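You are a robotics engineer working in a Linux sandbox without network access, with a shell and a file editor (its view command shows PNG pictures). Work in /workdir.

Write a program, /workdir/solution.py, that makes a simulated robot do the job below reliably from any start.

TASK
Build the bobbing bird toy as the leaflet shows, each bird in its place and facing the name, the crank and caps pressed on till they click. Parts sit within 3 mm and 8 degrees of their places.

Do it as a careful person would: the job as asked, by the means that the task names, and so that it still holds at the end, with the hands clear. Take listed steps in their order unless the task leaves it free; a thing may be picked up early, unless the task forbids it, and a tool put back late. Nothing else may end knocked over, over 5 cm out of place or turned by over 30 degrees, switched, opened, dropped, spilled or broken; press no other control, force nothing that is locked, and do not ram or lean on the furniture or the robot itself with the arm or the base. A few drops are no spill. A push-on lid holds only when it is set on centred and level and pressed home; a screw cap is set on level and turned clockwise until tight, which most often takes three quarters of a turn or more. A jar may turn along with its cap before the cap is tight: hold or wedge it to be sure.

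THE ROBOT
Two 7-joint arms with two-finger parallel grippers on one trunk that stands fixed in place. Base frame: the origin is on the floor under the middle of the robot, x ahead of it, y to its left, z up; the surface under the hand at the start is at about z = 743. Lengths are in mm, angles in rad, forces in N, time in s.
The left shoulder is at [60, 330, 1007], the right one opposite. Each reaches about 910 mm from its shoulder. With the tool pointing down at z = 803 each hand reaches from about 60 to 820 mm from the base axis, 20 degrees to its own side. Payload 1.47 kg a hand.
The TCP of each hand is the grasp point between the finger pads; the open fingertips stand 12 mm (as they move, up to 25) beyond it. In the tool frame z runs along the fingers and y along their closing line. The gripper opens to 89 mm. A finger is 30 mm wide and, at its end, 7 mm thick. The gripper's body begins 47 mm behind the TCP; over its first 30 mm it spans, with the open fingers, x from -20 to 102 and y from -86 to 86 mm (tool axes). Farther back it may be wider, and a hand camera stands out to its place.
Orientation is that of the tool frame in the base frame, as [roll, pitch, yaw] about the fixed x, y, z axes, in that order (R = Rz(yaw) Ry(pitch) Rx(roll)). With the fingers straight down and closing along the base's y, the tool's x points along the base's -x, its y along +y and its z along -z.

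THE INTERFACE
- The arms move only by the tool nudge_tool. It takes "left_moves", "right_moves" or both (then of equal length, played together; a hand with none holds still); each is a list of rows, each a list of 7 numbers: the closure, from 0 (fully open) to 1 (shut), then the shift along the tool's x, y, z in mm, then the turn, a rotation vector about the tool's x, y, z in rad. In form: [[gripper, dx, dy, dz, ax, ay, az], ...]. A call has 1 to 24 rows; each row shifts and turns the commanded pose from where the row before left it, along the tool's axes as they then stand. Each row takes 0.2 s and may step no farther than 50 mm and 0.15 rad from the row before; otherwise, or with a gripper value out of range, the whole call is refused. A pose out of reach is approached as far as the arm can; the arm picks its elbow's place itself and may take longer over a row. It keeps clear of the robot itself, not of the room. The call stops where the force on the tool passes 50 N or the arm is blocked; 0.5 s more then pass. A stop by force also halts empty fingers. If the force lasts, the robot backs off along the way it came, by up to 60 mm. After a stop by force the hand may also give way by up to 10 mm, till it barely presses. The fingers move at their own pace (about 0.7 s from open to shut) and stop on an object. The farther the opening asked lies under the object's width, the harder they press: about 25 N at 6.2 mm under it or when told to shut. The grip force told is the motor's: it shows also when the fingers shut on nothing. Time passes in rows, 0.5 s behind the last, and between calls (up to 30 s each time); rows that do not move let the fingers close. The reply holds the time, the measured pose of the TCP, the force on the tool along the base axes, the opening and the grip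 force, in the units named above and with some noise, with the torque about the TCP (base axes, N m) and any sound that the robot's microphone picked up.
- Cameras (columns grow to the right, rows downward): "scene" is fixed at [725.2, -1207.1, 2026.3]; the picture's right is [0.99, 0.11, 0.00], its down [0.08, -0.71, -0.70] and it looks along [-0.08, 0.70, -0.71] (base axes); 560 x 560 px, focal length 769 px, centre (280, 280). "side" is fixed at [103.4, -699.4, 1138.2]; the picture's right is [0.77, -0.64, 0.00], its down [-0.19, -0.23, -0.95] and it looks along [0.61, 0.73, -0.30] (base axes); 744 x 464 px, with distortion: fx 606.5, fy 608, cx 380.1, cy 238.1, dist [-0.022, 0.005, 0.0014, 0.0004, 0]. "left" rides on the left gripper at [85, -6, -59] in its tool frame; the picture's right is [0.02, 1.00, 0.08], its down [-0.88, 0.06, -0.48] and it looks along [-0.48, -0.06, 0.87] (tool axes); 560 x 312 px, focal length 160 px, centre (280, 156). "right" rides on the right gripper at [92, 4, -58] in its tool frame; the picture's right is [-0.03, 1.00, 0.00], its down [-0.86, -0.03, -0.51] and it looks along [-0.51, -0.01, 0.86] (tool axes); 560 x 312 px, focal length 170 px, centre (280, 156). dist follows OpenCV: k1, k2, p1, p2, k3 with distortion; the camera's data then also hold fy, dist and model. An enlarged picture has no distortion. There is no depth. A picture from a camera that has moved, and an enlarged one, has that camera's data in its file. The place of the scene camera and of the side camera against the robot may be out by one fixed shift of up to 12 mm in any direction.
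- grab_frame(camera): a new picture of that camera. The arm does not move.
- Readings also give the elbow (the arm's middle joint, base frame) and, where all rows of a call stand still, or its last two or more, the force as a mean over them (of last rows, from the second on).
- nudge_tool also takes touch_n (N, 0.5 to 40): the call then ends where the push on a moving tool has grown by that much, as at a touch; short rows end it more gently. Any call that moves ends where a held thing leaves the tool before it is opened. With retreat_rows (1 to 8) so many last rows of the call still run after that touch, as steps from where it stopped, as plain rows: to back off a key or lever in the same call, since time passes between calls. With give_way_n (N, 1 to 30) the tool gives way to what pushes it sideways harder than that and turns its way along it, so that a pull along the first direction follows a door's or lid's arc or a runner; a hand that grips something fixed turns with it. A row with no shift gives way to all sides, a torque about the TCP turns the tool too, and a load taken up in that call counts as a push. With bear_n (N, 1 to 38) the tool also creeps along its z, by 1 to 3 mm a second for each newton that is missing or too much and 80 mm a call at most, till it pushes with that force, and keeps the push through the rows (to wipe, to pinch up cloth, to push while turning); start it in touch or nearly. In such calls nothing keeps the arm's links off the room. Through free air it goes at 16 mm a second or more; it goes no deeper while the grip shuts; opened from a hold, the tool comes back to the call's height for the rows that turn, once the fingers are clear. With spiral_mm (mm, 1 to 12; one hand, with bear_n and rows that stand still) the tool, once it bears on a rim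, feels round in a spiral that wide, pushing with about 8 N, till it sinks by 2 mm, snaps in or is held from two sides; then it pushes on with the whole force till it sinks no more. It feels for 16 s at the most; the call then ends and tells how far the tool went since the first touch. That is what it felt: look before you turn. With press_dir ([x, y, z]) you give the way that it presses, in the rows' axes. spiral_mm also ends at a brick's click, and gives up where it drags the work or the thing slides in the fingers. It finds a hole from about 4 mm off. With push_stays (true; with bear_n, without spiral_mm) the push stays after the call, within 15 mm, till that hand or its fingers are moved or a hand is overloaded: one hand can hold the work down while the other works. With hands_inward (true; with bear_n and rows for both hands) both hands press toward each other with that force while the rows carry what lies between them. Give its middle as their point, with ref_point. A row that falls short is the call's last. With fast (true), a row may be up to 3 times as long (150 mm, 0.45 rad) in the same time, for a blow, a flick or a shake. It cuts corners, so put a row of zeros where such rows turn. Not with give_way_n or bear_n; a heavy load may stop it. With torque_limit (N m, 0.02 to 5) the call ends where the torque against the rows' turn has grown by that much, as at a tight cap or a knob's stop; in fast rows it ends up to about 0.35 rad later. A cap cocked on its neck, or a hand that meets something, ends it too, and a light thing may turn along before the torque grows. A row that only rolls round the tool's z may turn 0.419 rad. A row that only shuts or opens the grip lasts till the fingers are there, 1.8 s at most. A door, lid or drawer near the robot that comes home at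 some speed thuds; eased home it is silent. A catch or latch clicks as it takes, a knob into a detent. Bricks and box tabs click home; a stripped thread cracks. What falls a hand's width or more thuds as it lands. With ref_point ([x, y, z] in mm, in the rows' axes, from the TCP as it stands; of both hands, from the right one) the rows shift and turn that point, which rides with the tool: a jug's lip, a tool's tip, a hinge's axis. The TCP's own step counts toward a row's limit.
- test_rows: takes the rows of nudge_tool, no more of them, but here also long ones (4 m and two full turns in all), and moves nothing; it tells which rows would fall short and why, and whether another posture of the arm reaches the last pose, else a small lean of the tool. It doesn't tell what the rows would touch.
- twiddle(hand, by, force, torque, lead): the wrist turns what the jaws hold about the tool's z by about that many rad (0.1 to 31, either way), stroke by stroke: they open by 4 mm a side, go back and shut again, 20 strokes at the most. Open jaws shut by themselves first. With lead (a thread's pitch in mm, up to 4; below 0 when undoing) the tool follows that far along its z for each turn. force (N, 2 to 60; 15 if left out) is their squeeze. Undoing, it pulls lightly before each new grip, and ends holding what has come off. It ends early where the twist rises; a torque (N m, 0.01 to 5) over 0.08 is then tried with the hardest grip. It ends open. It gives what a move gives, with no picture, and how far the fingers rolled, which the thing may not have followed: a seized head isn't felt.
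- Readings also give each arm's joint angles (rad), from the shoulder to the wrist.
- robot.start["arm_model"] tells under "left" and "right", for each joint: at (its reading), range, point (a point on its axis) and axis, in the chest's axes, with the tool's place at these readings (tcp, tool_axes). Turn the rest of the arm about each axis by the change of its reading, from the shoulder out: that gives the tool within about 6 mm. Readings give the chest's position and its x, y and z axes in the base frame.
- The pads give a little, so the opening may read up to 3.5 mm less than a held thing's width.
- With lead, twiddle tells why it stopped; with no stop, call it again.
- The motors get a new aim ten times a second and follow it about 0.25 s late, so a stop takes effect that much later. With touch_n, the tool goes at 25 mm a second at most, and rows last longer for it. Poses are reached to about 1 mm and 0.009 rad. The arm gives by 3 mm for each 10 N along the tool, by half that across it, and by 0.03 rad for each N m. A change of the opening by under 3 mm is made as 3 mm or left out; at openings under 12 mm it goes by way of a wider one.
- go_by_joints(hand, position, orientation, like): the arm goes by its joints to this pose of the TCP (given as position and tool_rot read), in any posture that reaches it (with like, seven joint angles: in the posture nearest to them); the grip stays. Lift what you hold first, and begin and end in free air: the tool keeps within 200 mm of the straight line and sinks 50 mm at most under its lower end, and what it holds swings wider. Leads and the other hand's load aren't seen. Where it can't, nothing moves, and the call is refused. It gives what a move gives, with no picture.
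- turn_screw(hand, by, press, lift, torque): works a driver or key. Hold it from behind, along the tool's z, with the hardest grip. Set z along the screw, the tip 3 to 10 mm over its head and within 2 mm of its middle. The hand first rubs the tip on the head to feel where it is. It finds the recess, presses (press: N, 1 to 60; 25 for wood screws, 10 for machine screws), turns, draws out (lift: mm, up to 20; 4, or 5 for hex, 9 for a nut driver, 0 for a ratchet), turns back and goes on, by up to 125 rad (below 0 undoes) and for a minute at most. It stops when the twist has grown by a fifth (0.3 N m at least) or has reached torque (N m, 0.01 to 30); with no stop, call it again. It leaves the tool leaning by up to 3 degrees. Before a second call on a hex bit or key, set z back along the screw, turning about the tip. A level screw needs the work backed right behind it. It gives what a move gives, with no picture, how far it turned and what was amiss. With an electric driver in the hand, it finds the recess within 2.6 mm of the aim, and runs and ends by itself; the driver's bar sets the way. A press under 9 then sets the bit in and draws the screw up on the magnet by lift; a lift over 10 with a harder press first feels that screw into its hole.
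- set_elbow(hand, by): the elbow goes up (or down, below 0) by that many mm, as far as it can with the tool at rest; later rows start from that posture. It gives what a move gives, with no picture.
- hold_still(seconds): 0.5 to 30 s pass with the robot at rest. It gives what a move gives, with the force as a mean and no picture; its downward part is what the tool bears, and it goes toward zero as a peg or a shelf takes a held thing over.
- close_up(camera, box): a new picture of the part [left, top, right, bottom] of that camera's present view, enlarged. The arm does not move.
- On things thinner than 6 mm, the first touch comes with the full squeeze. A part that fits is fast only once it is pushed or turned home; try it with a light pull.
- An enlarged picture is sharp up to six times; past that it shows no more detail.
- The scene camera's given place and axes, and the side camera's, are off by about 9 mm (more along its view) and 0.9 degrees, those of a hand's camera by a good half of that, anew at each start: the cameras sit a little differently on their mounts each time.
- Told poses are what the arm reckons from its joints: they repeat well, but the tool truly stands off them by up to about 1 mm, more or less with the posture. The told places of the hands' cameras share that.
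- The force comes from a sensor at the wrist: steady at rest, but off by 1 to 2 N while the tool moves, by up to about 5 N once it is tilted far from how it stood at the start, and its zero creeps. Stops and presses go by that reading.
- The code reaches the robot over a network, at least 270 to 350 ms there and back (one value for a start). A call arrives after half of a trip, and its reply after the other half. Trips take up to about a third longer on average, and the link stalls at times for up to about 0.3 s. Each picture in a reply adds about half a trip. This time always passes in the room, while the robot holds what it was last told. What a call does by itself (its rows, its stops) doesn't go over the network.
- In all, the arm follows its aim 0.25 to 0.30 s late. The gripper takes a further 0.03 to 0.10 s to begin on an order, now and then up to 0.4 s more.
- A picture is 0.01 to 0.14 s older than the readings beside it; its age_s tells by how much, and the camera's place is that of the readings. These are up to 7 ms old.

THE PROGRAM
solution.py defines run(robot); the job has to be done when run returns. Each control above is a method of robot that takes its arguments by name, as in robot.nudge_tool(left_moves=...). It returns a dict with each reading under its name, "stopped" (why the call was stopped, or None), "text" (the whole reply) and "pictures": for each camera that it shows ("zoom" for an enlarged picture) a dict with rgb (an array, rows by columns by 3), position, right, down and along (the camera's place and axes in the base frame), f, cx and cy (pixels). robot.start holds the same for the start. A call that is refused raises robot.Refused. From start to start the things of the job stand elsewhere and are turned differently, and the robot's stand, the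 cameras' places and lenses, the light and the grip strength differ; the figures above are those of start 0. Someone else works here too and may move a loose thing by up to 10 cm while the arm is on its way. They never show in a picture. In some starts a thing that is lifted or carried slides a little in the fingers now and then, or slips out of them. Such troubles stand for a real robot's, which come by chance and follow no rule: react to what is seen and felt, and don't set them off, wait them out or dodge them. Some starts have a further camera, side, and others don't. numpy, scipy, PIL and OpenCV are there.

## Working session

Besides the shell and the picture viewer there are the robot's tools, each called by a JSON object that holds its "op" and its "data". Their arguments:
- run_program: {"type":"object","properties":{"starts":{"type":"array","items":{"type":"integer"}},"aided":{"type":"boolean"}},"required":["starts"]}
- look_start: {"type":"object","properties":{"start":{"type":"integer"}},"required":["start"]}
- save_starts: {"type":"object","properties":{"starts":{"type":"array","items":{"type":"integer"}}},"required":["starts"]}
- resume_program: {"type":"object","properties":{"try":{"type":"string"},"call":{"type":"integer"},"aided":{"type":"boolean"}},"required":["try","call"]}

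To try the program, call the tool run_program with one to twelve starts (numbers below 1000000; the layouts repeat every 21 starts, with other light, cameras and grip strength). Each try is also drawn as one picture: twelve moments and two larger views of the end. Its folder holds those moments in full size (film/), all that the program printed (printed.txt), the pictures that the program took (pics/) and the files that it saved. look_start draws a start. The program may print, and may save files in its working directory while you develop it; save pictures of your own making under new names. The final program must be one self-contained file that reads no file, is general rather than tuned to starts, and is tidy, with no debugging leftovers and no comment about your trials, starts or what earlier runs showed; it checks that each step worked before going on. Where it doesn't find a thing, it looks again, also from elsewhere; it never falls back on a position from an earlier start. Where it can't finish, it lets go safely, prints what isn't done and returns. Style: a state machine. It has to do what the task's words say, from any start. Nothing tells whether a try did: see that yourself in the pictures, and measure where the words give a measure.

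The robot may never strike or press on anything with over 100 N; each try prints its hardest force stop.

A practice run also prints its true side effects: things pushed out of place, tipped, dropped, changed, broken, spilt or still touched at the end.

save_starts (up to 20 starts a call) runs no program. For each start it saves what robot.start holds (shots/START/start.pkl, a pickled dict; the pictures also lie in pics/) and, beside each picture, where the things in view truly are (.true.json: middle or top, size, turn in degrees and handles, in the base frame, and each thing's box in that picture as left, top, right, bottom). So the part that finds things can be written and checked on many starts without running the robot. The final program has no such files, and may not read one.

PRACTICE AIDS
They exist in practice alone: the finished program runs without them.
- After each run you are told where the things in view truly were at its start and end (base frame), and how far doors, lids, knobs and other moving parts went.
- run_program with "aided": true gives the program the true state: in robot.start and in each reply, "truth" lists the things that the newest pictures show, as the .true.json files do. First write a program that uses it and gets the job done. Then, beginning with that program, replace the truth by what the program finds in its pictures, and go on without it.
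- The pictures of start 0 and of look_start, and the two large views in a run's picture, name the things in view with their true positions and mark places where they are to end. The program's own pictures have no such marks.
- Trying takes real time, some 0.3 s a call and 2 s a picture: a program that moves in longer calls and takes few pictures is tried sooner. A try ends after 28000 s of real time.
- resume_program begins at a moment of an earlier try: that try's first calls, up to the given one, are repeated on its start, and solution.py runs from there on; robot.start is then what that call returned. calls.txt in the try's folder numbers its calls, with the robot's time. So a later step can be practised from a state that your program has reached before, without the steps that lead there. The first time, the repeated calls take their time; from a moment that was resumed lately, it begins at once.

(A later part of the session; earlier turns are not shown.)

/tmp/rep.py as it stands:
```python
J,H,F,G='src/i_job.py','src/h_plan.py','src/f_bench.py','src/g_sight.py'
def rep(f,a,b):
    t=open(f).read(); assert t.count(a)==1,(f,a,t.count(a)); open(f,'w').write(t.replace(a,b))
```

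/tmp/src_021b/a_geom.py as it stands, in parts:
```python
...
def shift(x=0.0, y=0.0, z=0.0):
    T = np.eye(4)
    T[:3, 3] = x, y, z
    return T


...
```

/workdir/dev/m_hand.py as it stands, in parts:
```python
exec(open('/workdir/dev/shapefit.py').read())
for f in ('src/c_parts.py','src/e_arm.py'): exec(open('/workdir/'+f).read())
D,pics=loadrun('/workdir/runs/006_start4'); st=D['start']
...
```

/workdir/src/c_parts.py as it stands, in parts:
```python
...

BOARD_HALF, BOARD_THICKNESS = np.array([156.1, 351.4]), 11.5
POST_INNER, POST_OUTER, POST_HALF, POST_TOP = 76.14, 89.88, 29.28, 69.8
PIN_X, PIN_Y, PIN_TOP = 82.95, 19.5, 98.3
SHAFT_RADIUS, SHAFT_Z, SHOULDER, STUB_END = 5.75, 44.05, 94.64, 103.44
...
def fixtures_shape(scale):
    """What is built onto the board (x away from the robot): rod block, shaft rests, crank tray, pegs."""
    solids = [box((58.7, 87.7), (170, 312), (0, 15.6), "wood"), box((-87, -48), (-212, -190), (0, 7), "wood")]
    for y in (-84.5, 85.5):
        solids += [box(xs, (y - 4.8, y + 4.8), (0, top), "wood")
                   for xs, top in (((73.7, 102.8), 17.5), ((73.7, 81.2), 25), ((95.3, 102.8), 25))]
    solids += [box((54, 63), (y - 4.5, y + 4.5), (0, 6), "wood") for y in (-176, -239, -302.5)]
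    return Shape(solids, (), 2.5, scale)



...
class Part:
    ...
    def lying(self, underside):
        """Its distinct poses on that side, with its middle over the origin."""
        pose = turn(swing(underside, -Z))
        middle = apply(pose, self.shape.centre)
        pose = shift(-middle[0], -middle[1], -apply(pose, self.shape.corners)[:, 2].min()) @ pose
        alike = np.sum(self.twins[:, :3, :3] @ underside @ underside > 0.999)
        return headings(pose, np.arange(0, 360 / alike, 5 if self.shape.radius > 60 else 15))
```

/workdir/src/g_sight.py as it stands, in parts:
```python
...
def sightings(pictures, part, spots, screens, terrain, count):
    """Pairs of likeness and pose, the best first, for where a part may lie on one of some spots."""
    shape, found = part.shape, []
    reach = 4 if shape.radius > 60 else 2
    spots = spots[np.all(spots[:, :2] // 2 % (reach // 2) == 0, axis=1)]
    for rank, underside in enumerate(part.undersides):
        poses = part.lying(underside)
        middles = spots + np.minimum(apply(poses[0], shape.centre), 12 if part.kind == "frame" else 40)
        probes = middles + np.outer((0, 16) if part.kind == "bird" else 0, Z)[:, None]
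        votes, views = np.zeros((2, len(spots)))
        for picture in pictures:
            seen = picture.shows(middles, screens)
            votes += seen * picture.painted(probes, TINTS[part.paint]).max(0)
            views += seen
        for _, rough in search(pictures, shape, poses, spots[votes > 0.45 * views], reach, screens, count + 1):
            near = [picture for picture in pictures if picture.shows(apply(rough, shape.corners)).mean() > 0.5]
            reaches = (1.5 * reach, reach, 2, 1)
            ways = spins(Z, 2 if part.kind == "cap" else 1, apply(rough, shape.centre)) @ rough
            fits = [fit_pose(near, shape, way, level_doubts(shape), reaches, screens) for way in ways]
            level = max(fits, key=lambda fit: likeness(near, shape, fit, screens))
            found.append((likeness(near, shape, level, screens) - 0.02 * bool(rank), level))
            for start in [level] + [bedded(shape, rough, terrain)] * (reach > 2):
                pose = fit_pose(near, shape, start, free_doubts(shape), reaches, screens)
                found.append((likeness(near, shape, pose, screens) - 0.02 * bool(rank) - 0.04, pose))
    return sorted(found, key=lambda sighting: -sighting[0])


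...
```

```bash
cd /workdir && python - <<'EOF'
exec(open('/tmp/rep.py').read())
C='src/c_parts.py'
rep(C,"BOARD_HALF, BOARD_THICKNESS = np.array([156.1, 351.4]), 11.5\n","BOARD_HALF, BOARD_THICKNESS, SHAFT_REST = np.array([156.1, 351.4]), 11.5, 17.5\n")
rep(C,"(((73.7, 102.8), 17.5),","(((73.7, 102.8), SHAFT_REST),")
rep(G,"""        poses = part.lying(underside)
""","""        poses = part.lying(underside)
        if part.kind == "camshaft":
            poses = np.vstack([poses, shift(0, 0, SHAFT_REST + SHAFT_RADIUS - poses[0, 2, 3]) @ poses])
""")
EOF
OMP_NUM_THREADS=1 python /tmp/t7.py 024_start152 021_start145 021_start129 017_start89 021_start132 014_start44 | grep -v spots
```

```text
021_start145
   rough 0.71 [ 0.9  1.5 -0.3] [-0. -0. -0.] dz 1.5
   rough 0.56 [ 0.4  1.6 47.2] [  0. 180.  -0.] dz 1.5
   rough 0.68 [-0.2  1.5 -0.2] [ -4.   4. -90.] dz 1.5
   rough 0.55 [  0.6   1.5 -48.3] [  0.  -0. -90.] dz 1.5
   rough 0.67 [ 4.8 -4.3  3.2] [180.  -0.   1.] dz -4.3
   rough 0.57 [-10.5   1.6  -0.4] [-16.   0. 179.] dz 1.5
   rough 0.68 [-2.4  1.5 -0.3] [-0. -0. 90.] dz 1.5
   rough 0.56 [12.4 -4.7  3.3] [-125. -125.    5.] dz -4.7
  fit 0.81 [-0.2  1.5 -0.1] [-0.  0. -0.]
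  fit 0.76 [ 0.4 -0.2  0.2] [-0. -0. -0.]
  fit 0.76 [ 0.4 -0.2  0.2] [-0. -0. -0.]
  fit 0.72 [ 0.4 -0.1  0.1] [152.  96.  -0.]
024_start152
   rough 0.63 [-4.  -0.1  0. ] [  0.   1. -11.] dz -0.8
   rough 0.62 [ 1.  -0.9 47.9] [ -17. -178.   -0.] dz -0.8
   rough 0.60 [-4.7  0.1  0. ] [  -1.    1. -101.] dz -0.8
   rough 0.59 [ 0.8 -6.1 47.9] [ 114. -138.   -1.] dz -6.0
   rough 0.60 [-5.3 -4.6  0.1] [  9.  -1. 169.] dz -5.6
   rough 0.59 [ 0.5 -5.7 47.9] [-178.   17.   10.] dz -5.6
   rough 0.64 [-3.3 -0.2  0. ] [ 1.  1. 79.] dz -0.8
   rough 0.60 [ 4.6 -1.6 47.8] [-135. -111.    6.] dz -0.8
  fit 0.86 [ 0.  -0.8  0.2] [ -0.   0. -11.]
  fit 0.84 [ 0.1 -0.4  0. ] [  0.   0. -12.]
  fit 0.82 [ 0.1 -0.4  0. ] [  0.   0. -13.]
  fit 0.80 [-0. -0.  0.] [ 0. -0.  0.]
021_start129
   rough 0.78 [ 1.7 -0.7  3. ] [ 0.  0. -1.] dz -0.7
   rough 0.59 [11.1 -7.4 18.2] [ 0.  0. -1.] dz -7.1
   rough 0.74 [ 1.  -0.7  3. ] [ -0.   1. -91.] dz -0.7
   rough 0.56 [-10.6  -0.5   0.1] [ 126. -128.   -1.] dz -0.7
   rough 0.75 [ 5.3 -5.8  6.5] [-180.    1.    1.] dz -5.7
   rough 0.58 [ 6.8 -5.8 14.6] [  1.  -0. 179.] dz -5.7
   rough 0.76 [ 4.6 -6.2  6.5] [-128. -126.    0.] dz -6.1
   rough 0.63 [ 7.5 -6.2 14.6] [ 1.  0. 89.] dz -6.1
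  fit 0.82 [ 0.4 -0.7  0.8] [ 0. -0. -1.]
  fit 0.79 [ 0.6 -0.9  1. ] [ 0. -0.  3.]
  fit 0.78 [ 0.6 -0.9  1. ] [ 0. -0. -2.]
  fit 0.74 [ 0.4 -0.8  0.8] [-154.  -93.   -0.]
017_start89
   rough 0.67 [-1.9  0.  -1. ] [ 0.  1. -4.] dz -0.1
   rough 0.58 [12.9 -7.1 -5.2] [ 0. 11. -4.] dz -6.3
   rough 0.63 [ 1.4 -0.2 -1. ] [ -1.   1. -94.] dz -0.1
   rough 0.58 [ -2.2   0.1 -49. ] [ 123. -131.   -2.] dz -0.1
   rough 0.65 [ 5.8 -5.1 -1.2] [-180.    6.    2.] dz -4.8
   rough 0.58 [ -2.9   0.1 -48.9] [  2.  -0. 176.] dz -0.1
   rough 0.66 [ 5.4 -0.4 -1.1] [-131. -123.    1.] dz -0.1
   rough 0.58 [-5.4  0.3  3.1] [ 5.  5. 86.] dz -0.1
  fit 0.80 [ 0.  -0.1 -0. ] [ 0.  0. -4.]
  fit 0.76 [ 0.  0. -0.] [-0.  0. -7.]
  fit 0.76 [ 0. -0. -0.] [ 0.  0. -4.]
  fit 0.68 [-0.   0.1 -0.1] [154.  93.   0.]
021_start132
   rough 0.65 [ 0.4  0.9 -5.3] [-0. -1.  2.] dz 0.9
   rough 0.58 [-0.7  0.9 47. ] [ -3. 179.  -0.] dz 0.9
   rough 0.63 [-0.4 -5.1 -5.3] [ -3.   3. -88.] dz -5.0
   rough 0.56 [ 0.1  0.9 47. ] [-128.  125.   -2.] dz 0.9
   rough 0.66 [ 1.5 -4.6 -1.6] [180.   3.  -6.] dz -4.7
   rough 0.55 [ -3.7   0.7 -46.9] [  -6.   -0. -178.] dz 0.9
   rough 0.70 [ 0.3  0.9 -1.6] [125. 128.   2.] dz 0.9
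   rough 0.54 [-0.5  0.9 43.3] [-1. -1. 92.] dz 0.9
  fit 0.85 [-0.2  0.9  0.1] [-0. -0.  2.]
  fit 0.82 [-0.  -0.  -0.1] [-0. -0.  1.]
  fit 0.81 [-0.  -0.  -0.1] [-0. -0. -0.]
  fit 0.78 [-0.   0.  -0.1] [-154.  -93.   -0.]
014_start44
   rough 0.62 [ 0.2  0.5 -3. ] [-0. -2. -2.] dz 0.5
   rough 0.58 [-1.8  0.6 48.7] [  3. 178.  -0.] dz 0.5
   rough 0.62 [ 3.  -5.2 -2.8] [ -2.   2. -92.] dz -5.1
   rough 0.58 [-0.7  0.6 48.7] [ 124. -128.   -3.] dz 0.5
   rough 0.66 [0.4 0.5 0.7] [180.  -3.  -4.] dz 0.5
   rough 0.56 [ 1.9 -4.7 45.1] [  4.   0. 178.] dz -4.7
   rough 0.67 [-0.6  0.5  0.7] [128. 124.   2.] dz 0.5
   rough 0.58 [ 1.9  0.5 48.9] [-128. -124.    3.] dz 0.5
  fit 0.88 [-0.1  0.5  0.1] [-0.  0. -2.]
  fit 0.83 [-0.  -0.2 -0.1] [ 0. -0.  0.]
  fit 0.83 [ 0.  -0.3 -0.1] [-0.  0. -2.]
  fit 0.76 [ 0. -0.  0.] [-156.  -90.   -0.]
```

```bash
cd /workdir && python dev/final.py && cp solution.py /tmp/solution_025.py && rm -rf /tmp/src_025 && cp -r src /tmp/src_025 && python -c "
import ast;ast.parse(open('solution.py').read())" && sed -n 1,40p solution.py && cat src/f_bench.py; df -h /workdir | tail -1
```

```text
never read: ['_']
2323 lines
"""Builds the bobbing bird toy: camshaft, crank, deck, caps, rods and birds, in the leaflet's order.

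Every part is found by fitting its outline to the hand cameras' pictures. A planner chooses a hand and a hold
that take the part to its seat, by way of a new grip or a cleared space where that is needed. Just before each
insertion the seat and the held part are measured by the same camera; the rest is done by feel, and the crank and
the caps are pressed till they click. Job, at the end of the file, is the state machine that leads through all this.

Lengths are in mm, angles in rad, forces in N, and poses are 4 x 4 matrices.
"""
import copy
import itertools
from collections import Counter, namedtuple
from contextlib import suppress
from enum import Enum, auto

import cv2
import numpy as np
from scipy.optimize import least_squares, linprog
from scipy.spatial import ConvexHull
from scipy.spatial.transform import Rotation


# --------------------------------------------------------------------------- geometry

X, Y, Z = np.eye(3)


def unit(v):
    v = np.asarray(v, float)
    return v / np.maximum(np.linalg.norm(v, axis=-1, keepdims=True), 1e-12)


def norm(v):
    return np.linalg.norm(v, axis=-1)


def dot(a, b):
    return np.einsum("...i,...i", a, b)




# --------------------------------------------------------------------------- the bench

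WORK_PLACE = np.array([640.0, 0.0, 752.0])  # before the robot, a board's thickness above the table
HARDEST_PRESS = 41.0


class Terrain:
    """A height map, by the millimetre, of all that a hand has to stay above."""

    ORIGIN, SIZE = np.array([100, -850]), np.array([1000, 1700])

    def __init__(self, heights, bodies):
        self.heights, self.grown = np.float32(heights + np.zeros(self.SIZE, np.float32)), {}
        for bulk, pose in bodies:
            for solid in bulk.solids:
                corners, planes = apply(pose, solid.corners)[:, :2] - self.ORIGIN, solid.planes @ inv(pose)
                low, high = np.clip([corners.min(0), corners.max(0) + 1], 0, self.SIZE).astype(int)
                x, y = np.ogrid[low[0]:high[0], low[1]:high[1]]
                top, bottom = 1e6, -1e6
                for a, b, c, d in planes:
                    level = -(a * (x + self.ORIGIN[0]) + b * (y + self.ORIGIN[1]) + d) / (c + 1e-9)
                    top, bottom = (np.minimum(top, level), bottom) if c > -1e-9 else (top, np.maximum(bottom, level))
                self.heights[x, y] = np.maximum(self.heights[x, y], np.where(top >= bottom, top, 0))

    def height(self, points, margin=0):
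        """The greatest height within a margin (mm) round each point."""
        if margin not in self.grown:
            form = cv2.MORPH_ELLIPSE if margin < 20 else cv2.MORPH_RECT
            self.grown[margin] = cv2.dilate(self.heights, cv2.getStructuringElement(form, (2 * margin + 1,) * 2))
        cells = np.clip((points[..., :2] + (0.5 - self.ORIGIN)).astype(int), 0, self.SIZE - 1)
        return self.grown[margin][cells[..., 0], cells[..., 1]]

    def room(self, points, margin):
        """How far the lowest of some points stays above it."""
        return (points[..., 2] - self.height(points, margin)).min(-1)

    def clears(self, points, radius):
        """Whether balls round all of some points stay above it."""
        return self.room(points, radius) > radius


def surroundings(scale, leeway):
    """The room that is left to the leaflet behind the board and to whatever stands beside it."""
    depth = BOARD_HALF[0] * scale + 24 - leeway
    leaflet = [(depth + x, y, z) for y in (-260, 290) for x, z in ((0, -20), (0, 0), (143, 270), (290, 270))]
    heap = [(64 + 3 * leeway, -20), (64 + 3 * leeway, 2 * leeway), (44 + 3 * leeway, 31 + 2 * leeway)]
    return Bulk([Solid(leaflet), lathe(heap, None, -76, -450, 12), box((-250, 400), (-900, -530), (-20, 300)),
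                 box((-900, 400), (555, 1000), (-20, 1500)), box((depth + 158, 600), (-900, 900), (-20, 1500))])


def ball_points(centre, radius):
    return centre + radius * unit([p for p in itertools.product((-1, 0, 1), repeat=3) if any(p)])


class Bench:
    """Both arms and what is known of the things before them; moves the hands about safely."""

    def __init__(self, robot):
        self.arms = [Arm(robot, "left"), Arm(robot, "right")]
        self.chance = np.random.default_rng(0)
        self.parts = []
        self.cramped = False  # whether the hands have to make do with less leeway
        self.set_board(shift(*WORK_PLACE), 1.0, unknown_height=115)

    def set_board(self, pose, scale, unknown_height=0.0):
        """Notes where the board lies; until the parts are found, anything up to some height may be on it."""
        self.board, self.scale, self.fixtures = pose, scale, fixtures_shape(scale)
        slab = Bulk([box(*np.outer(BOARD_HALF * scale, (-1, 1)), (-20, 0))])
        self.floor = Terrain(pose[2, 3] - BOARD_THICKNESS * scale, [(slab, pose)])
        self.grounds = [Terrain(self.floor.heights + unknown_height, [(surroundings(scale, leeway), pose)]).heights
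                        for leeway in (12, 0)]

    def other(self, arm):
        return self.arms[1 - self.arms.index(arm)]

    def bodies(self, but=()):
        """The shapes and poses of the board's fixtures and of the parts whose places are known."""
        parts = [part for part in self.parts if part.pose is not None and part not in but]
        return [(self.fixtures, self.board)] + [(part.shape, part.pose) for part in parts]

    def terrain(self, but=()):
        return Terrain(self.grounds[self.cramped], self.bodies([*but, *(arm.load for arm in self.arms)]))

    def grounded(self, part):
        """A part's pose, lifted by as much as it seems to be sunk into the board or the table."""
        corners = apply(part.pose, part.shape.corners)
        return shift(0, 0, max(self.floor.height(corners).min() - corners[:, 2].min(), 0)) @ part.pose

    def elbow_room(self, arm, joints, other_joints):
        """The least distance between the two arms."""
        mine, theirs = arm_places(arm.shoulder, joints)[1], arm_places(self.other(arm).shoulder, other_joints)[1]
        return np.min(norm(mine[:, None, :3] - theirs[:, :3]) - mine[:, 3:] - theirs[:, 3])

    def travel(self, arm, goal, make_room=True):
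        """Takes a hand to a pose: up as far as needed, across by the joints, and down."""
        terrain, other, points = self.terrain(), self.other(arm), arm.outer_points()
        for level in np.arange(min(arm.pose[2, 3], goal[2, 3]), self.board[2, 3] + 480, 20):
            start, end = arm.raised(arm.pose, level), arm.raised(goal, level)
            now, first, last = solve_joints(arm.shoulder, np.array([arm.pose, start, end]))[0]
            way = np.linspace(arm.joints + wrap(first - now), last, 25)
            tools, balls = map(np.array, zip(*(arm_places(arm.shoulder, joints) for joints in way)))
            if terrain.room(apply(tools, points), 12).min() > 12 and terrain.clears(balls[:, 1, :3], WRIST_RADIUS - 10):
                break
        else:
            raise Trouble("no free way for the %s hand" % arm.side)
        postures = [now, *way[::2], solve_joints(arm.shoulder, goal)[0]]
        if make_room and min(self.elbow_room(arm, joints, other.joints) for joints in postures) < 25:
            self.rest(other, wide=True)
        if start[2, 3] > arm.pose[2, 3] + 1:
            arm.move_to(start)
        arm.swing_to(end)
        if end[2, 3] > goal[2, 3] + 1:
            arm.move_to(goal, pace=10, touch_n=10)

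    def resting_pose(self, arm):
        """Out of the other hand's way, with the camera toward the board."""
        place = (430, self.board[1, 3] / 2 + 320 * arm.sign, self.board[2, 3] + 300)
        return frames(place, unit((-0.7, 0.7 * arm.sign, 0)), -Z) @ turn(-0.3 * Y)

    def rest(self, arm, wide=False):
        """Takes a hand out of the other's way; wide, it goes as far to its side as the room allows."""
        poses = np.array([shift(0, out * arm.sign, out / 2) @ self.resting_pose(arm) for out in range(0, 121, 10)])
        if wide:
            terrain = self.terrain()
            free = (arm.strain(poses, terrain) < 1) & (terrain.room(apply(poses, arm.outer_points()), 25) > 0)
            poses = poses[max(free.sum() - 1, 0):]
            LOG("wide", arm.side, poses[0][:3, 3])
        if norm(poses[:, :3, 3] - arm.pose[:3, 3]).min() > 20:
            self.travel(arm, poses[0], make_room=False)

    def viewpoints(self, arm, points, distance, count, side=Z, tries=2500):
        """Some tool poses, well apart, from which the camera sees one side of the points past the fingers."""
        axis = unit(np.c_[self.chance.uniform(-0.5, 0.5, (tries, 2)), -np.ones(tries)])
        tools = frames(0.0, unit(np.cross(axis, self.chance.normal(size=(tries, 3)))), axis)
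        top, bottom = -np.arctan(arm.lens.centre[1] / arm.lens.f), 0.2
        aims = self.chance.normal((0, (top + bottom) / 2), (0.2, 0.08), (tries, 2))
        aims = apply(arm.mount, distance * unit(np.c_[np.tan(aims), np.ones(tries)]))
        tools[:, :3, 3] = points.mean(0) - np.einsum("nij,nj->ni", tools[:, :3, :3], aims)
        terrain = self.terrain()
        tools = tools[arm.strain(tools, terrain) < 0.8]
        tools = tools[terrain.room(apply(tools, arm.hand(arm.gap)[1][::4]), 12) > 30]
        if not len(tools):
            raise Trouble("the %s hand finds no place to look from" % arm.side)
        cameras = tools @ arm.mount
        local, rays = apply(inv(cameras), points), unit(points - cameras[:, None, :3, 3])
        rise = np.arctan2(local[..., 1], local[..., 2])
        worth = (rise > top) * (rise < bottom) * (rays @ side < 0) * np.clip(-3 * rays[..., 2] - 1.3, 0.01, 1)
        novelty, chosen = np.full(worth.shape, 2.0), []
        for _ in range(count):
            k = np.argmax(np.sum(worth * novelty, axis=1) * (1 + 0.1 * rays[..., 2].mean(1)))
            apart = norm(rays - rays[k]) + norm(tools[:, None, :3, 2] - tools[k, :3, 2])
            novelty = np.minimum(novelty, apart + 2 * (1 - worth[k]))
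            chosen.append(k)
        rolls = solve_joints(arm.shoulder, tools[chosen])[0][:, 6]
        return tools[chosen][np.argsort(rolls * np.sign(rolls.mean() - arm.joints[6]))]

    def vantage(self, arm, tool, parts, points):
        """A tool pose with a free way to a given one, from which neither hand nor load hides some parts and points."""
        terrain, bulk, tools = self.terrain(), apply(tool, arm.outer_points()), [tool]
        for rise, aside in itertools.product((0, 30), grid((-90, 90), (-90, 90), 30)):
            pose, way = shift(*aside + rise * Z) @ tool, np.linspace(0 * aside, aside, 9)[:, None] + rise * Z
            if terrain.room(bulk + way, 10).min() > 10 and arm.strain(pose, terrain) <= max(arm.strain(tool), 1):
                tools.append(pose)

        def worth(pose):
            view = arm.view_from(pose)
            shares = [exposure(view, part.shape, part.pose, self.bodies([part, arm.load])) for part in parts]
            shares.append(view.shows(points, self.bodies([*parts, arm.load])).mean() ** 2)
            return np.sum(np.sqrt(shares)) - norm((pose - tool)[:3, 3]) / 200

        return max(tools, key=worth)

    def look(self, arm, points, detail=0.0):
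        picture, other = arm.look(points, detail), self.other(arm)
        picture.screens.append((other.hand(other.gap)[0], other.pose))
        return picture

    def look_at(self, arm, shape, pose, margin=12):
        return self.look(arm, np.vstack([apply(pose, shape.corners) + step for step in ball_points(0, margin)]))

    def look_round(self, centre, radius, count, detail=1.6, side=Z):
        """Pictures of one side of a place from several directions, by the nearer of the empty hands."""
        arm = min(self.arms, key=lambda arm: (bool(arm.load), norm(centre - arm.shoulder)))
        points, pictures = ball_points(centre, radius), []
        self.rest(self.other(arm))
        arm.set_gap(WIDEST_GAP)
        for pose in self.viewpoints(arm, points, 110 + 1.4 * radius, count, side):
            self.travel(arm, pose)
            pictures.append(self.look(arm, points, detail))
        return pictures


def press_home(pushes, travel):
    """Pushes harder step by step till something clicks, and eases off again.

    Each push is an arm, a point and a way. The first one presses, and may go so many mm; a second holds against it.
    """
    anchors, (presser, _, inward) = {arm: arm.pose for arm, _, _ in pushes}, pushes[0]
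    clicks, sideways = presser.clicks, np.zeros(3)
    for force in range(8, 70, 5):
        play({arm: straight_way(arm.aim, arm.pushing(anchors[arm], point, force * way + sideways), 3)
              for arm, point, way in pushes})
        gone = sum((arm.pose - anchors[arm])[:3, 3] @ way for arm, _, way in pushes)
        felt = -presser.force @ inward
        LOG("press", force, felt, gone, *[(arm.pose - anchors[arm])[:3, 3] for arm in anchors])
        if presser.clicks > clicks or presser.stopped or felt > HARDEST_PRESS or gone > travel:
            break
        if len(pushes) == 1:
            sideways += 0.6 * (presser.force + felt * inward)
    play({arm: straight_way(arm.aim, arm.pose, 5) for arm in anchors})
/dev/vda        252G  7.9G   74G  10% /
```

{"op": "run_program", "data": {"starts": [161,162,163,164,165,166,167,168,169,170,171,172]}}

```text
start 161: the program ran to its end; ended at 628 s after 355 calls; force stops 0; side effects: none; picture: runs/025_start161/film.png
truly, at the start (base frame, mm): toy frame middle [574.0, -25.0, 789.0], turned -102.0 degrees; camshaft middle [710.0, -39.0, 765.0], turned -178.0 degrees; guide deck middle [452.0, 27.0, 746.0], turned -87.0 degrees; push rod middle [667.0, 228.0, 770.0], turned -4.0 degrees; whittled bird middle [665.0, -330.0, 765.0], turned -14.0 degrees; push rod middle [689.0, 196.0, 770.0], turned -180.0 degrees; whittled bird middle [734.0, -335.0, 765.0], turned 146.0 degrees; push rod middle [690.0, 149.0, 770.0], turned 94.0 degrees; whittled bird middle [615.0, -212.0, 765.0], turned -161.0 degrees; acorn cap middle [752.0, 203.0, 751.0], turned -9.0 degrees; acorn cap middle [659.0, -44.0, 751.0], turned 155.0 degrees; crank disc middle [563.0, -243.0, 761.0], turned 2.0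 degrees; bobbing bird toy project board middle [625.0, -38.0, 748.0], turned -88.0 degrees; duster middle [549.0, -487.0, 750.0], its own corners [[636.0, -489.0, 731.0], [524.0, -551.0, 731.0], [550.0, -438.0, 731.0], [612.0, -472.0, 768.0]], 18% lying open
truly, at the end (base frame, mm): toy frame middle [571.0, -25.0, 789.0], turned -102.0 degrees; camshaft middle [570.0, -28.0, 786.0], turned 168.0 degrees; guide deck middle [571.0, -25.0, 818.0], turned -102.0 degrees; push rod middle [571.0, -25.0, 827.0], turned -12.0 degrees; whittled bird middle [585.0, 20.0, 873.0], turned -102.0 degrees; push rod middle [581.0, 21.0, 831.0], turned 168.0 degrees; whittled bird middle [575.0, -25.0, 869.0], turned -102.0 degrees; push rod middle [561.0, -71.0, 827.0], turned 78.0 degrees; whittled bird middle [562.0, -72.0, 869.0], turned -102.0 degrees; acorn cap middle [573.0, -108.0, 836.0], turned -39.0 degrees; acorn cap middle [606.0, 50.0, 836.0], turned -133.0 degrees; crank disc middle [549.0, -128.0, 785.0], turned -12.0 degrees; duster middle [549.0, -487.0, 750.0], its own corners [[636.0, -489.0, 731.0], [524.0, -551.0, 731.0], [550.0, -438.0, 731.0], [612.0, -472.0, 768.0]], 18% lying open
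The toy is built.

start 162: the program ran to its end; ended at 765 s after 425 calls; force stops 0; side effects: none; picture: runs/025_start162/film.png
truly, at the start (base frame, mm): toy frame middle [597.0, -4.0, 795.0], turned -91.0 degrees; camshaft middle [730.0, -25.0, 771.0], turned -2.0 degrees; guide deck middle [501.0, 182.0, 756.0], turned -145.0 degrees; push rod middle [699.0, 260.0, 776.0], turned -157.0 degrees; whittled bird middle [772.0, -356.0, 771.0], turned 80.0 degrees; push rod middle [742.0, 192.0, 776.0], turned -176.0 degrees; whittled bird middle [721.0, -264.0, 771.0], turned 123.0 degrees; push rod middle [722.0, 165.0, 776.0], turned 92.0 degrees; whittled bird middle [742.0, -206.0, 771.0], turned -87.0 degrees; acorn cap middle [638.0, 206.0, 757.0], turned 92.0 degrees; acorn cap middle [758.0, -107.0, 757.0], turned 91.0 degrees; crank disc middle [571.0, -220.0, 766.0], turned -2.0 degrees; bobbing bird toy project board middle [645.0, -18.0, 754.0], turned -92.0 degrees
truly, at the end (base frame, mm): toy frame middle [598.0, -5.0, 795.0], turned -92.0 degrees; camshaft middle [597.0, -9.0, 792.0], turned 178.0 degrees; guide deck middle [598.0, -5.0, 824.0], turned -92.0 degrees; push rod middle [599.0, 42.0, 837.0], turned 179.0 degrees; whittled bird middle [600.0, 42.0, 879.0], turned -92.0 degrees; push rod middle [596.0, -53.0, 833.0], turned 178.0 degrees; whittled bird middle [601.0, -5.0, 875.0], turned -91.0 degrees; push rod middle [598.0, -5.0, 833.0], turned 89.0 degrees; whittled bird middle [597.0, -53.0, 875.0], turned -92.0 degrees; acorn cap middle [619.0, 76.0, 842.0], turned 72.0 degrees; acorn cap middle [614.0, -86.0, 842.0], turned 95.0 degrees; crank disc middle [594.0, -111.0, 791.0], turned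 -1.0 degrees; duster middle [555.0, -458.0, 755.0], its own corners [[641.0, -464.0, 736.0], [527.0, -521.0, 736.0], [558.0, -410.0, 736.0], [618.0, -446.0, 774.0]], 18% lying open
camshaft: the right hand was stopped: stopped (right hand): the held thing left the tool; the commanded pose is now the measured one
The toy is built.

start 163: the program ran to its end; ended at 948 s after 531 calls; force stops 0; side effects: none; picture: runs/025_start163/film.png
truly, at the start (base frame, mm): toy frame middle [617.0, 51.0, 794.0], turned -90.0 degrees; camshaft middle [732.0, 29.0, 768.0], turned 176.0 degrees; guide deck middle [488.0, 229.0, 751.0], turned -14.0 degrees; push rod middle [738.0, 328.0, 773.0], turned -179.0 degrees; whittled bird middle [688.0, -103.0, 768.0], turned 49.0 degrees; push rod middle [735.0, 278.0, 773.0], turned -10.0 degrees; whittled bird middle [638.0, -279.0, 768.0], turned -82.0 degrees; push rod middle [731.0, 228.0, 773.0], turned -91.0 degrees; whittled bird middle [704.0, -188.0, 768.0], turned -158.0 degrees; acorn cap middle [611.0, 315.0, 753.0], turned -170.0 degrees; acorn cap middle [804.0, 134.0, 753.0], turned -2.0 degrees; crank disc middle [555.0, -169.0, 763.0], turned -4.0 degrees; bobbing bird toy project board middle [642.0, 39.0, 750.0], turned -94.0 degrees; duster middle [533.0, -396.0, 750.0], its own corners [[620.0, -405.0, 732.0], [503.0, -458.0, 732.0], [539.0, -348.0, 732.0], [599.0, -387.0, 767.0]], 17% lying open
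truly, at the end (base frame, mm): toy frame middle [617.0, 52.0, 794.0], turned -89.0 degrees; camshaft middle [617.0, 48.0, 790.0], turned -179.0 degrees; guide deck middle [618.0, 51.0, 824.0], turned -89.0 degrees; push rod middle [618.0, 1.0, 833.0], turned 91.0 degrees; whittled bird middle [618.0, 101.0, 882.0], turned -89.0 degrees; push rod middle [617.0, 101.0, 838.0], turned 1.0 degrees; whittled bird middle [622.0, 51.0, 877.0], turned -89.0 degrees; push rod middle [618.0, 51.0, 833.0], turned -89.0 degrees; whittled bird middle [621.0, 1.0, 877.0], turned -89.0 degrees; acorn cap middle [636.0, 137.0, 843.0], turned -173.0 degrees; acorn cap middle [639.0, -33.0, 843.0], turned -5.0 degrees; crank disc middle [619.0, -60.0, 789.0], turned 1.0 degrees; duster middle [533.0, -396.0, 750.0], its own corners [[620.0, -405.0, 732.0], [503.0, -458.0, 732.0], [539.0, -348.0, 732.0], [599.0, -387.0, 767.0]], 17% lying open; yellow plug middle [330.0, -589.0, 738.0], turned -33.0 degrees
looking: the pictures of the frame don't agree
deck: the deck isn't where it should be
deck: no hand can take it from where it lies to its place
deck: the deck isn't where it should be
The toy is built.

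start 164: the program ran to its end; ended at 626 s after 338 calls; force stops 0; side effects: none; picture: runs/025_start164/film.png
truly, at the start (base frame, mm): toy frame middle [574.0, -100.0, 802.0], turned 58.0 degrees; camshaft middle [724.0, -47.0, 777.0], turned -2.0 degrees; guide deck middle [521.0, 210.0, 762.0], turned 78.0 degrees; push rod middle [694.0, 244.0, 782.0], turned 102.0 degrees; whittled bird middle [747.0, -372.0, 777.0], turned 133.0 degrees; push rod middle [717.0, 190.0, 782.0], turned 94.0 degrees; whittled bird middle [647.0, -312.0, 777.0], turned -19.0 degrees; push rod middle [716.0, 143.0, 782.0], turned -92.0 degrees; whittled bird middle [778.0, -229.0, 777.0], turned -111.0 degrees; acorn cap middle [788.0, 291.0, 763.0], turned 45.0 degrees; acorn cap middle [679.0, 120.0, 763.0], turned 75.0 degrees; crank disc middle [565.0, -242.0, 773.0], turned -2.0 degrees; bobbing bird toy project board middle [639.0, -40.0, 760.0], turned -92.0 degrees; duster middle [549.0, -480.0, 762.0], its own corners [[636.0, -486.0, 743.0], [521.0, -543.0, 743.0], [552.0, -432.0, 743.0], [613.0, -468.0, 780.0]], 18% lying open
truly, at the end (base frame, mm): toy frame middle [576.0, -99.0, 802.0], turned 58.0 degrees; camshaft middle [578.0, -96.0, 798.0], turned -32.0 degrees; guide deck middle [576.0, -99.0, 831.0], turned 58.0 degrees; push rod middle [552.0, -139.0, 844.0], turned 148.0 degrees; whittled bird middle [550.0, -139.0, 885.0], turned 58.0 degrees; push rod middle [602.0, -58.0, 839.0], turned 58.0 degrees; whittled bird middle [573.0, -97.0, 881.0], turned 58.0 degrees; push rod middle [576.0, -99.0, 839.0], turned -122.0 degrees; whittled bird middle [600.0, -57.0, 881.0], turned 58.0 degrees; acorn cap middle [602.0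, -20.0, 849.0], turned 12.0 degrees; acorn cap middle [517.0, -157.0, 849.0], turned 16.0 degrees; crank disc middle [632.0, -9.0, 797.0], turned 148.0 degrees; duster middle [549.0, -480.0, 762.0], its own corners [[636.0, -486.0, 743.0], [521.0, -543.0, 743.0], [552.0, -432.0, 743.0], [613.0, -468.0, 780.0]], 18% lying open
The toy is built.

start 165: the program ran to its end; ended at 815 s after 463 calls; force stops 0; side effects: none; picture: runs/025_start165/film.png
truly, at the start (base frame, mm): toy frame middle [586.0, -23.0, 803.0], turned -90.0 degrees; camshaft middle [729.0, -29.0, 779.0], turned -176.0 degrees; guide deck middle [430.0, 162.0, 760.0], turned -149.0 degrees; push rod middle [674.0, 253.0, 784.0], turned -179.0 degrees; whittled bird middle [684.0, -269.0, 779.0], turned 93.0 degrees; push rod middle [699.0, 206.0, 784.0], turned 99.0 degrees; whittled bird middle [772.0, -231.0, 779.0], turned -3.0 degrees; push rod middle [702.0, 159.0, 784.0], turned 6.0 degrees; whittled bird middle [780.0, -335.0, 779.0], turned 89.0 degrees; acorn cap middle [716.0, 301.0, 765.0], turned 151.0 degrees; acorn cap middle [607.0, -158.0, 765.0], turned -133.0 degrees; crank disc middle [593.0, -256.0, 774.0], turned -7.0 degrees; bobbing bird toy project board middle [644.0, -31.0, 762.0], turned -86.0 degrees; duster middle [597.0, -478.0, 763.0], its own corners [[684.0, -474.0, 745.0], [576.0, -543.0, 745.0], [596.0, -429.0, 745.0], [660.0, -460.0, 782.0]], 18% lying open
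truly, at the end (base frame, mm): toy frame middle [586.0, -24.0, 803.0], turned -89.0 degrees; camshaft middle [586.0, -27.0, 800.0], turned -180.0 degrees; guide deck middle [587.0, -24.0, 832.0], turned -89.0 degrees; push rod middle [587.0, 23.0, 845.0], turned -179.0 degrees; whittled bird middle [590.0, 23.0, 887.0], turned -90.0 degrees; push rod middle [587.0, -24.0, 841.0], turned 91.0 degrees; whittled bird middle [591.0, -24.0, 883.0], turned -90.0 degrees; push rod middle [587.0, -72.0, 841.0], turned 1.0 degrees; whittled bird middle [588.0, -72.0, 883.0], turned -90.0 degrees; acorn cap middle [606.0, -104.0, 850.0], turned -134.0 degrees; crank disc middle [587.0, -129.0, 799.0], turned 1.0 degrees; duster middle [597.0, -478.0, 763.0], its own corners [[684.0, -474.0, 745.0], [576.0, -543.0, 745.0], [596.0, -429.0, 745.0], [660.0, -460.0, 782.0]], 18% lying open
looking: the pictures of the frame don't agree
The toy is built.

start 166: the program ran to its end; ended at 668 s after 367 calls; force stops 0; side effects: none; picture: runs/025_start166/film.png
truly, at the start (base frame, mm): toy frame middle [564.0, -26.0, 789.0], turned -107.0 degrees; camshaft middle [707.0, -32.0, 765.0], turned 0.0 degrees; guide deck middle [489.0, 162.0, 751.0], turned 82.0 degrees; push rod middle [691.0, 248.0, 770.0], turned -178.0 degrees; whittled bird middle [759.0, -175.0, 765.0], turned -73.0 degrees; push rod middle [691.0, 201.0, 770.0], turned 90.0 degrees; whittled bird middle [749.0, -282.0, 765.0], turned 136.0 degrees; push rod middle [692.0, 154.0, 770.0], turned -88.0 degrees; whittled bird middle [607.0, -310.0, 765.0], turned 129.0 degrees; acorn cap middle [731.0, 271.0, 751.0], turned -138.0 degrees; acorn cap middle [753.0, 133.0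, 751.0], turned -136.0 degrees; crank disc middle [558.0, -231.0, 761.0], turned 1.0 degrees; duster middle [549.0, -472.0, 750.0], its own corners [[636.0, -474.0, 731.0], [524.0, -536.0, 731.0], [551.0, -424.0, 731.0], [613.0, -458.0, 769.0]], 18% lying open; bobbing bird toy project board middle [623.0, -29.0, 749.0], turned -90.0 degrees
truly, at the end (base frame, mm): toy frame middle [560.0, -32.0, 789.0], turned -108.0 degrees; camshaft middle [559.0, -35.0, 786.0], turned -17.0 degrees; guide deck middle [560.0, -32.0, 818.0], turned -108.0 degrees; push rod middle [561.0, -33.0, 827.0], turned 162.0 degrees; whittled bird middle [578.0, 11.0, 872.0], turned -108.0 degrees; push rod middle [575.0, 12.0, 831.0], turned 72.0 degrees; whittled bird middle [565.0, -34.0, 868.0], turned -108.0 degrees; push rod middle [546.0, -77.0, 827.0], turned -108.0 degrees; whittled bird middle [548.0, -77.0, 868.0], turned -108.0 degrees; acorn cap middle [602.0, 38.0, 836.0], turned -167.0 degrees; acorn cap middle [554.0, -114.0, 836.0], turned -158.0 degrees; crank disc middle [528.0, -131.0, 785.0], turned -17.0 degrees; duster middle [549.0, -472.0, 750.0], its own corners [[636.0, -474.0, 731.0], [524.0, -536.0, 731.0], [551.0, -424.0, 731.0], [613.0, -458.0, 769.0]], 18% lying open
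The toy is built.

start 167: the program ran to its end; ended at 782 s after 420 calls; force stops 0; side effects: none; picture: runs/025_start167/film.png
truly, at the start (base frame, mm): toy frame middle [554.0, 150.0, 800.0], turned 108.0 degrees; camshaft middle [691.0, 37.0, 777.0], turned -180.0 degrees; guide deck middle [428.0, 64.0, 758.0], turned -106.0 degrees; push rod middle [675.0, 314.0, 781.0], turned 178.0 degrees; whittled bird middle [579.0, -246.0, 777.0], turned 139.0 degrees; push rod middle [675.0, 268.0, 781.0], turned 174.0 degrees; whittled bird middle [590.0, -114.0, 777.0], turned -4.0 degrees; push rod middle [648.0, 229.0, 781.0], turned -176.0 degrees; whittled bird middle [751.0, -244.0, 777.0], turned -40.0 degrees; acorn cap middle [704.0, 362.0, 763.0], turned -114.0 degrees; acorn cap middle [713.0, 143.0, 763.0], turned 19.0 degrees; crank disc middle [542.0, -159.0, 772.0], turned 1.0 degrees; bobbing bird toy project board middle [607.0, 40.0, 760.0], turned -90.0 degrees; duster middle [544.0, -405.0, 762.0], its own corners [[631.0, -406.0, 743.0], [520.0, -470.0, 743.0], [545.0, -357.0, 743.0], [607.0, -390.0, 780.0]], 18% lying open
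truly, at the end (base frame, mm): toy frame middle [552.0, 151.0, 800.0], turned 108.0 degrees; camshaft middle [551.0, 154.0, 797.0], turned 17.0 degrees; guide deck middle [552.0, 151.0, 829.0], turned 108.0 degrees; push rod middle [552.0, 151.0, 837.0], turned -162.0 degrees; whittled bird middle [562.0, 106.0, 882.0], turned 108.0 degrees; push rod middle [565.0, 107.0, 842.0], turned 108.0 degrees; whittled bird middle [548.0, 150.0, 878.0], turned 108.0 degrees; push rod middle [538.0, 195.0, 837.0], turned -162.0 degrees; whittled bird middle [536.0, 195.0, 878.0], turned 107.0 degrees; acorn cap middle [558.0, 71.0, 846.0], turned -144.0 degrees; acorn cap middle [510.0, 221.0, 846.0], turned 23.0 degrees; crank disc middle [521.0, 250.0, 796.0], turned -162.0 degrees; duster middle [544.0, -405.0, 762.0], its own corners [[631.0, -406.0, 743.0], [520.0, -470.0, 743.0], [545.0, -357.0, 743.0], [607.0, -390.0, 780.0]], 18% lying open
The toy is built.

start 168: the program ran to its end; ended at 841 s after 459 calls; force stops 0; side effects: none; picture: runs/025_start168/film.png
truly, at the start (base frame, mm): toy frame middle [616.0, -107.0, 803.0], turned 90.0 degrees; camshaft middle [755.0, -81.0, 778.0], turned 176.0 degrees; guide deck middle [535.0, 124.0, 763.0], turned -136.0 degrees; push rod middle [762.0, 205.0, 783.0], turned 79.0 degrees; whittled bird middle [608.0, -396.0, 778.0], turned 91.0 degrees; push rod middle [734.0, 162.0, 783.0], turned 8.0 degrees; whittled bird middle [730.0, -225.0, 778.0], turned -49.0 degrees; push rod middle [731.0, 120.0, 783.0], turned -117.0 degrees; whittled bird middle [741.0, -288.0, 778.0], turned 88.0 degrees; acorn cap middle [764.0, 287.0, 751.0], turned -1.0 degrees; acorn cap middle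 [637.0, 88.0, 764.0], turned 161.0 degrees; crank disc middle [586.0, -270.0, 773.0], turned -4.0 degrees; bobbing bird toy project board middle [670.0, -71.0, 761.0], turned -94.0 degrees
truly, at the end (base frame, mm): toy frame middle [615.0, -109.0, 803.0], turned 88.0 degrees; camshaft middle [615.0, -106.0, 799.0], turned -2.0 degrees; guide deck middle [615.0, -109.0, 832.0], turned 88.0 degrees; push rod middle [616.0, -61.0, 841.0], turned 88.0 degrees; whittled bird middle [612.0, -157.0, 887.0], turned 89.0 degrees; push rod middle [614.0, -157.0, 845.0], turned -2.0 degrees; whittled bird middle [610.0, -109.0, 882.0], turned 88.0 degrees; push rod middle [614.0, -109.0, 840.0], turned -92.0 degrees; whittled bird middle [613.0, -61.0, 883.0], turned 88.0 degrees; acorn cap middle [598.0, -27.0, 850.0], turned 117.0 degrees; acorn cap middle [593.0, -189.0, 850.0], turned 139.0 degrees; crank disc middle [618.0, -3.0, 798.0], turned -2.0 degrees; duster middle [553.0, -506.0, 762.0], its own corners [[640.0, -515.0, 743.0], [522.0, -568.0, 743.0], [559.0, -458.0, 743.0], [617.0, -497.0, 781.0]], 18% lying open; yellow plug middle [364.0, -667.0, 750.0], turned -84.0 degrees
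rod: the fingers didn't close on it as they should
The toy is built.

start 169: the program ran to its end; ended at 649 s after 364 calls; force stops 0; side effects: none; picture: runs/025_start169/film.png
truly, at the start (base frame, mm): toy frame middle [652.0, 106.0, 789.0], turned -52.0 degrees; camshaft middle [752.0, 155.0, 765.0], turned -170.0 degrees; guide deck middle [450.0, 310.0, 748.0], turned -142.0 degrees; push rod middle [691.0, 425.0, 770.0], turned 100.0 degrees; whittled bird middle [810.0, 94.0, 766.0], turned 178.0 degrees; push rod middle [678.0, 362.0, 770.0], turned -74.0 degrees; whittled bird middle [828.0, -201.0, 755.0], turned -25.0 degrees; push rod middle [707.0, 305.0, 770.0], turned 8.0 degrees; whittled bird middle [723.0, -173.0, 766.0], turned 137.0 degrees; acorn cap middle [611.0, 499.0, 741.0], turned 136.0 degrees; acorn cap middle [630.0, 254.0, 752.0], turned 149.0 degrees; crank disc middle [638.0, -63.0, 761.0], turned 10.0 degrees; duster middle [670.0, -305.0, 751.0], its own corners [[756.0, -293.0, 732.0], [655.0, -372.0, 732.0], [663.0, -257.0, 732.0], [730.0, -281.0, 769.0]], 18% lying open; bobbing bird toy project board middle [669.0, 144.0, 749.0], turned -80.0 degrees
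truly, at the end (base frame, mm): toy frame middle [656.0, 103.0, 789.0], turned -52.0 degrees; camshaft middle [658.0, 100.0, 786.0], turned -142.0 degrees; guide deck middle [656.0, 103.0, 818.0], turned -52.0 degrees; push rod middle [628.0, 140.0, 830.0], turned 38.0 degrees; whittled bird middle [631.0, 142.0, 871.0], turned -51.0 degrees; push rod middle [657.0, 103.0, 826.0], turned -52.0 degrees; whittled bird middle [660.0, 105.0, 867.0], turned -52.0 degrees; push rod middle [685.0, 67.0, 826.0], turned 38.0 degrees; whittled bird middle [687.0, 69.0, 867.0], turned -52.0 degrees; acorn cap middle [719.0, 52.0, 835.0], turned -127.0 degrees; acorn cap middle [622.0, 176.0, 835.0], turned 146.0 degrees; crank disc middle [720.0, 22.0, 785.0], turned 38.0 degrees; duster middle [670.0, -305.0, 751.0], its own corners [[756.0, -293.0, 732.0], [655.0, -372.0, 732.0], [663.0, -257.0, 732.0], [730.0, -281.0, 769.0]], 18% lying open; yellow plug middle [493.0, -529.0, 738.0], turned -68.0 degrees
The toy is built.

start 170: the program ran to its end; ended at 768 s after 410 calls; force stops 0; side effects: none; picture: runs/025_start170/film.png
truly, at the start (base frame, mm): toy frame middle [589.0, 37.0, 799.0], turned -78.0 degrees; camshaft middle [704.0, 40.0, 774.0], turned -178.0 degrees; guide deck middle [497.0, 258.0, 759.0], turned -52.0 degrees; push rod middle [678.0, 328.0, 779.0], turned -90.0 degrees; whittled bird middle [711.0, -212.0, 774.0], turned 53.0 degrees; push rod middle [680.0, 280.0, 779.0], turned -81.0 degrees; whittled bird middle [640.0, -266.0, 774.0], turned -177.0 degrees; push rod middle [658.0, 244.0, 779.0], turned -155.0 degrees; whittled bird middle [589.0, -118.0, 774.0], turned -69.0 degrees; acorn cap middle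 [679.0, 407.0, 748.0], turned -30.0 degrees; acorn cap middle [759.0, 139.0, 760.0], turned -9.0 degrees; crank disc middle [555.0, -169.0, 770.0], turned 3.0 degrees; bobbing bird toy project board middle [616.0, 41.0, 757.0], turned -88.0 degrees; duster middle [557.0, -404.0, 758.0], its own corners [[644.0, -404.0, 739.0], [533.0, -469.0, 739.0], [557.0, -356.0, 739.0], [620.0, -388.0, 777.0]], 18% lying open
truly, at the end (base frame, mm): toy frame middle [587.0, 36.0, 799.0], turned -78.0 degrees; camshaft middle [588.0, 32.0, 795.0], turned -168.0 degrees; guide deck middle [587.0, 35.0, 829.0], turned -78.0 degrees; push rod middle [577.0, 82.0, 842.0], turned -168.0 degrees; whittled bird middle [578.0, 82.0, 885.0], turned -78.0 degrees; push rod middle [597.0, -12.0, 838.0], turned -78.0 degrees; whittled bird middle [588.0, 35.0, 880.0], turned -78.0 degrees; push rod middle [587.0, 35.0, 838.0], turned -168.0 degrees; whittled bird middle [598.0, -12.0, 880.0], turned -78.0 degrees; acorn cap middle [590.0, 120.0, 847.0], turned -61.0 degrees; acorn cap middle [623.0, -41.0, 847.0], turned -49.0 degrees; crank disc middle [609.0, -69.0, 795.0], turned -175.0 degrees; duster middle [557.0, -404.0, 758.0], its own corners [[644.0, -404.0, 739.0], [533.0, -469.0, 739.0], [557.0, -356.0, 739.0], [620.0, -388.0, 777.0]], 18% lying open
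cap: the fingers didn't close on it as they should
The toy is built.

start 171: the program ran to its end; ended at 817 s after 500 calls; force stops 0; side effects: none; picture: runs/025_start171/film.png
truly, at the start (base frame, mm): toy frame middle [630.0, -22.0, 796.0], turned -86.0 degrees; camshaft middle [750.0, -65.0, 771.0], turned 174.0 degrees; guide deck middle [508.0, 144.0, 754.0], turned 163.0 degrees; push rod middle [764.0, 229.0, 776.0], turned 84.0 degrees; whittled bird middle [743.0, -407.0, 771.0], turned 33.0 degrees; push rod middle [738.0, 182.0, 776.0], turned -97.0 degrees; whittled bird middle [756.0, -208.0, 771.0], turned -46.0 degrees; push rod middle [755.0, 132.0, 776.0], turned -90.0 degrees; whittled bird middle [702.0, -313.0, 771.0], turned -105.0 degrees; acorn cap middle [699.0, 182.0, 756.0], turned -130.0 degrees; acorn cap middle [720.0, 127.0, 756.0], turned 128.0 degrees; crank disc middle [572.0, -255.0, 766.0], turned -6.0 degrees
truly, at the end (base frame, mm): toy frame middle [631.0, -22.0, 796.0], turned -86.0 degrees; camshaft middle [632.0, -25.0, 792.0], turned -176.0 degrees; guide deck middle [631.0, -21.0, 826.0], turned 94.0 degrees; push rod middle [632.0, -21.0, 835.0], turned 94.0 degrees; whittled bird middle [629.0, 27.0, 883.0], turned -86.0 degrees; push rod middle [627.0, 28.0, 840.0], turned -86.0 degrees; whittled bird middle [634.0, -21.0, 878.0], turned -86.0 degrees; push rod middle [634.0, -70.0, 835.0], turned -86.0 degrees; whittled bird middle [635.0, -70.0, 878.0], turned -86.0 degrees; acorn cap middle [645.0, 63.0, 845.0], turned -95.0 degrees; acorn cap middle [657.0, -103.0, 845.0], turned 98.0 degrees; crank disc middle [639.0, -131.0, 791.0], turned 4.0 degrees; duster middle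 [543.0, -485.0, 754.0], its own corners [[629.0, -496.0, 735.0], [511.0, -546.0, 735.0], [549.0, -437.0, 735.0], [607.0, -478.0, 772.0]], 18% lying open
looking: the pictures of the frame don't agree
looking: the pictures of the frame don't agree
deck: the right hand was stopped: stopped in row 7 (right hand): the held thing left the tool; the commanded pose is now the measured one
The toy is built.

start 172: the program ran to its end; ended at 720 s after 381 calls; force stops 0; side effects: none; picture: runs/025_start172/film.png
truly, at the start (base frame, mm): toy frame middle [550.0, -47.0, 797.0], turned -91.0 degrees; camshaft middle [692.0, -74.0, 772.0], turned -180.0 degrees; guide deck middle [459.0, -5.0, 756.0], turned 80.0 degrees; push rod middle [676.0, 220.0, 777.0], turned 84.0 degrees; whittled bird middle [753.0, -347.0, 772.0], turned -49.0 degrees; push rod middle [677.0, 171.0, 777.0], turned 175.0 degrees; whittled bird middle [571.0, -334.0, 772.0], turned 58.0 degrees; push rod middle [648.0, 128.0, 777.0], turned -164.0 degrees; whittled bird middle [683.0, -232.0, 772.0], turned 115.0 degrees; acorn cap middle [740.0, 186.0, 757.0], turned 104.0 degrees; acorn cap middle [636.0, -31.0, 757.0], turned -35.0 degrees; crank disc middle [534.0, -281.0, 767.0], turned 0.0 degrees; bobbing bird toy project board middle [604.0, -70.0, 754.0], turned -90.0 degrees; duster middle [528.0, -513.0, 755.0], its own corners [[615.0, -515.0, 736.0], [502.0, -577.0, 736.0], [530.0, -464.0, 736.0], [591.0, -499.0, 773.0]], 18% lying open
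truly, at the end (base frame, mm): toy frame middle [550.0, -49.0, 797.0], turned -91.0 degrees; camshaft middle [550.0, -53.0, 793.0], turned -1.0 degrees; guide deck middle [551.0, -49.0, 827.0], turned -91.0 degrees; push rod middle [551.0, 0.0, 841.0], turned 89.0 degrees; whittled bird middle [552.0, 0.0, 884.0], turned -91.0 degrees; push rod middle [551.0, -49.0, 836.0], turned 179.0 degrees; whittled bird middle [553.0, -49.0, 879.0], turned -92.0 degrees; push rod middle [549.0, -99.0, 836.0], turned 179.0 degrees; whittled bird middle [549.0, -99.0, 879.0], turned -92.0 degrees; acorn cap middle [568.0, -133.0, 846.0], turned 75.0 degrees; acorn cap middle [572.0, 34.0, 846.0], turned -25.0 degrees; crank disc middle [548.0, -158.0, 792.0], turned 178.0 degrees; duster middle [528.0, -512.0, 755.0], its own corners [[615.0, -515.0, 736.0], [502.0, -576.0, 737.0], [530.0, -464.0, 736.0], [590.0, -501.0, 775.0]], 18% lying open
The toy is built.
```

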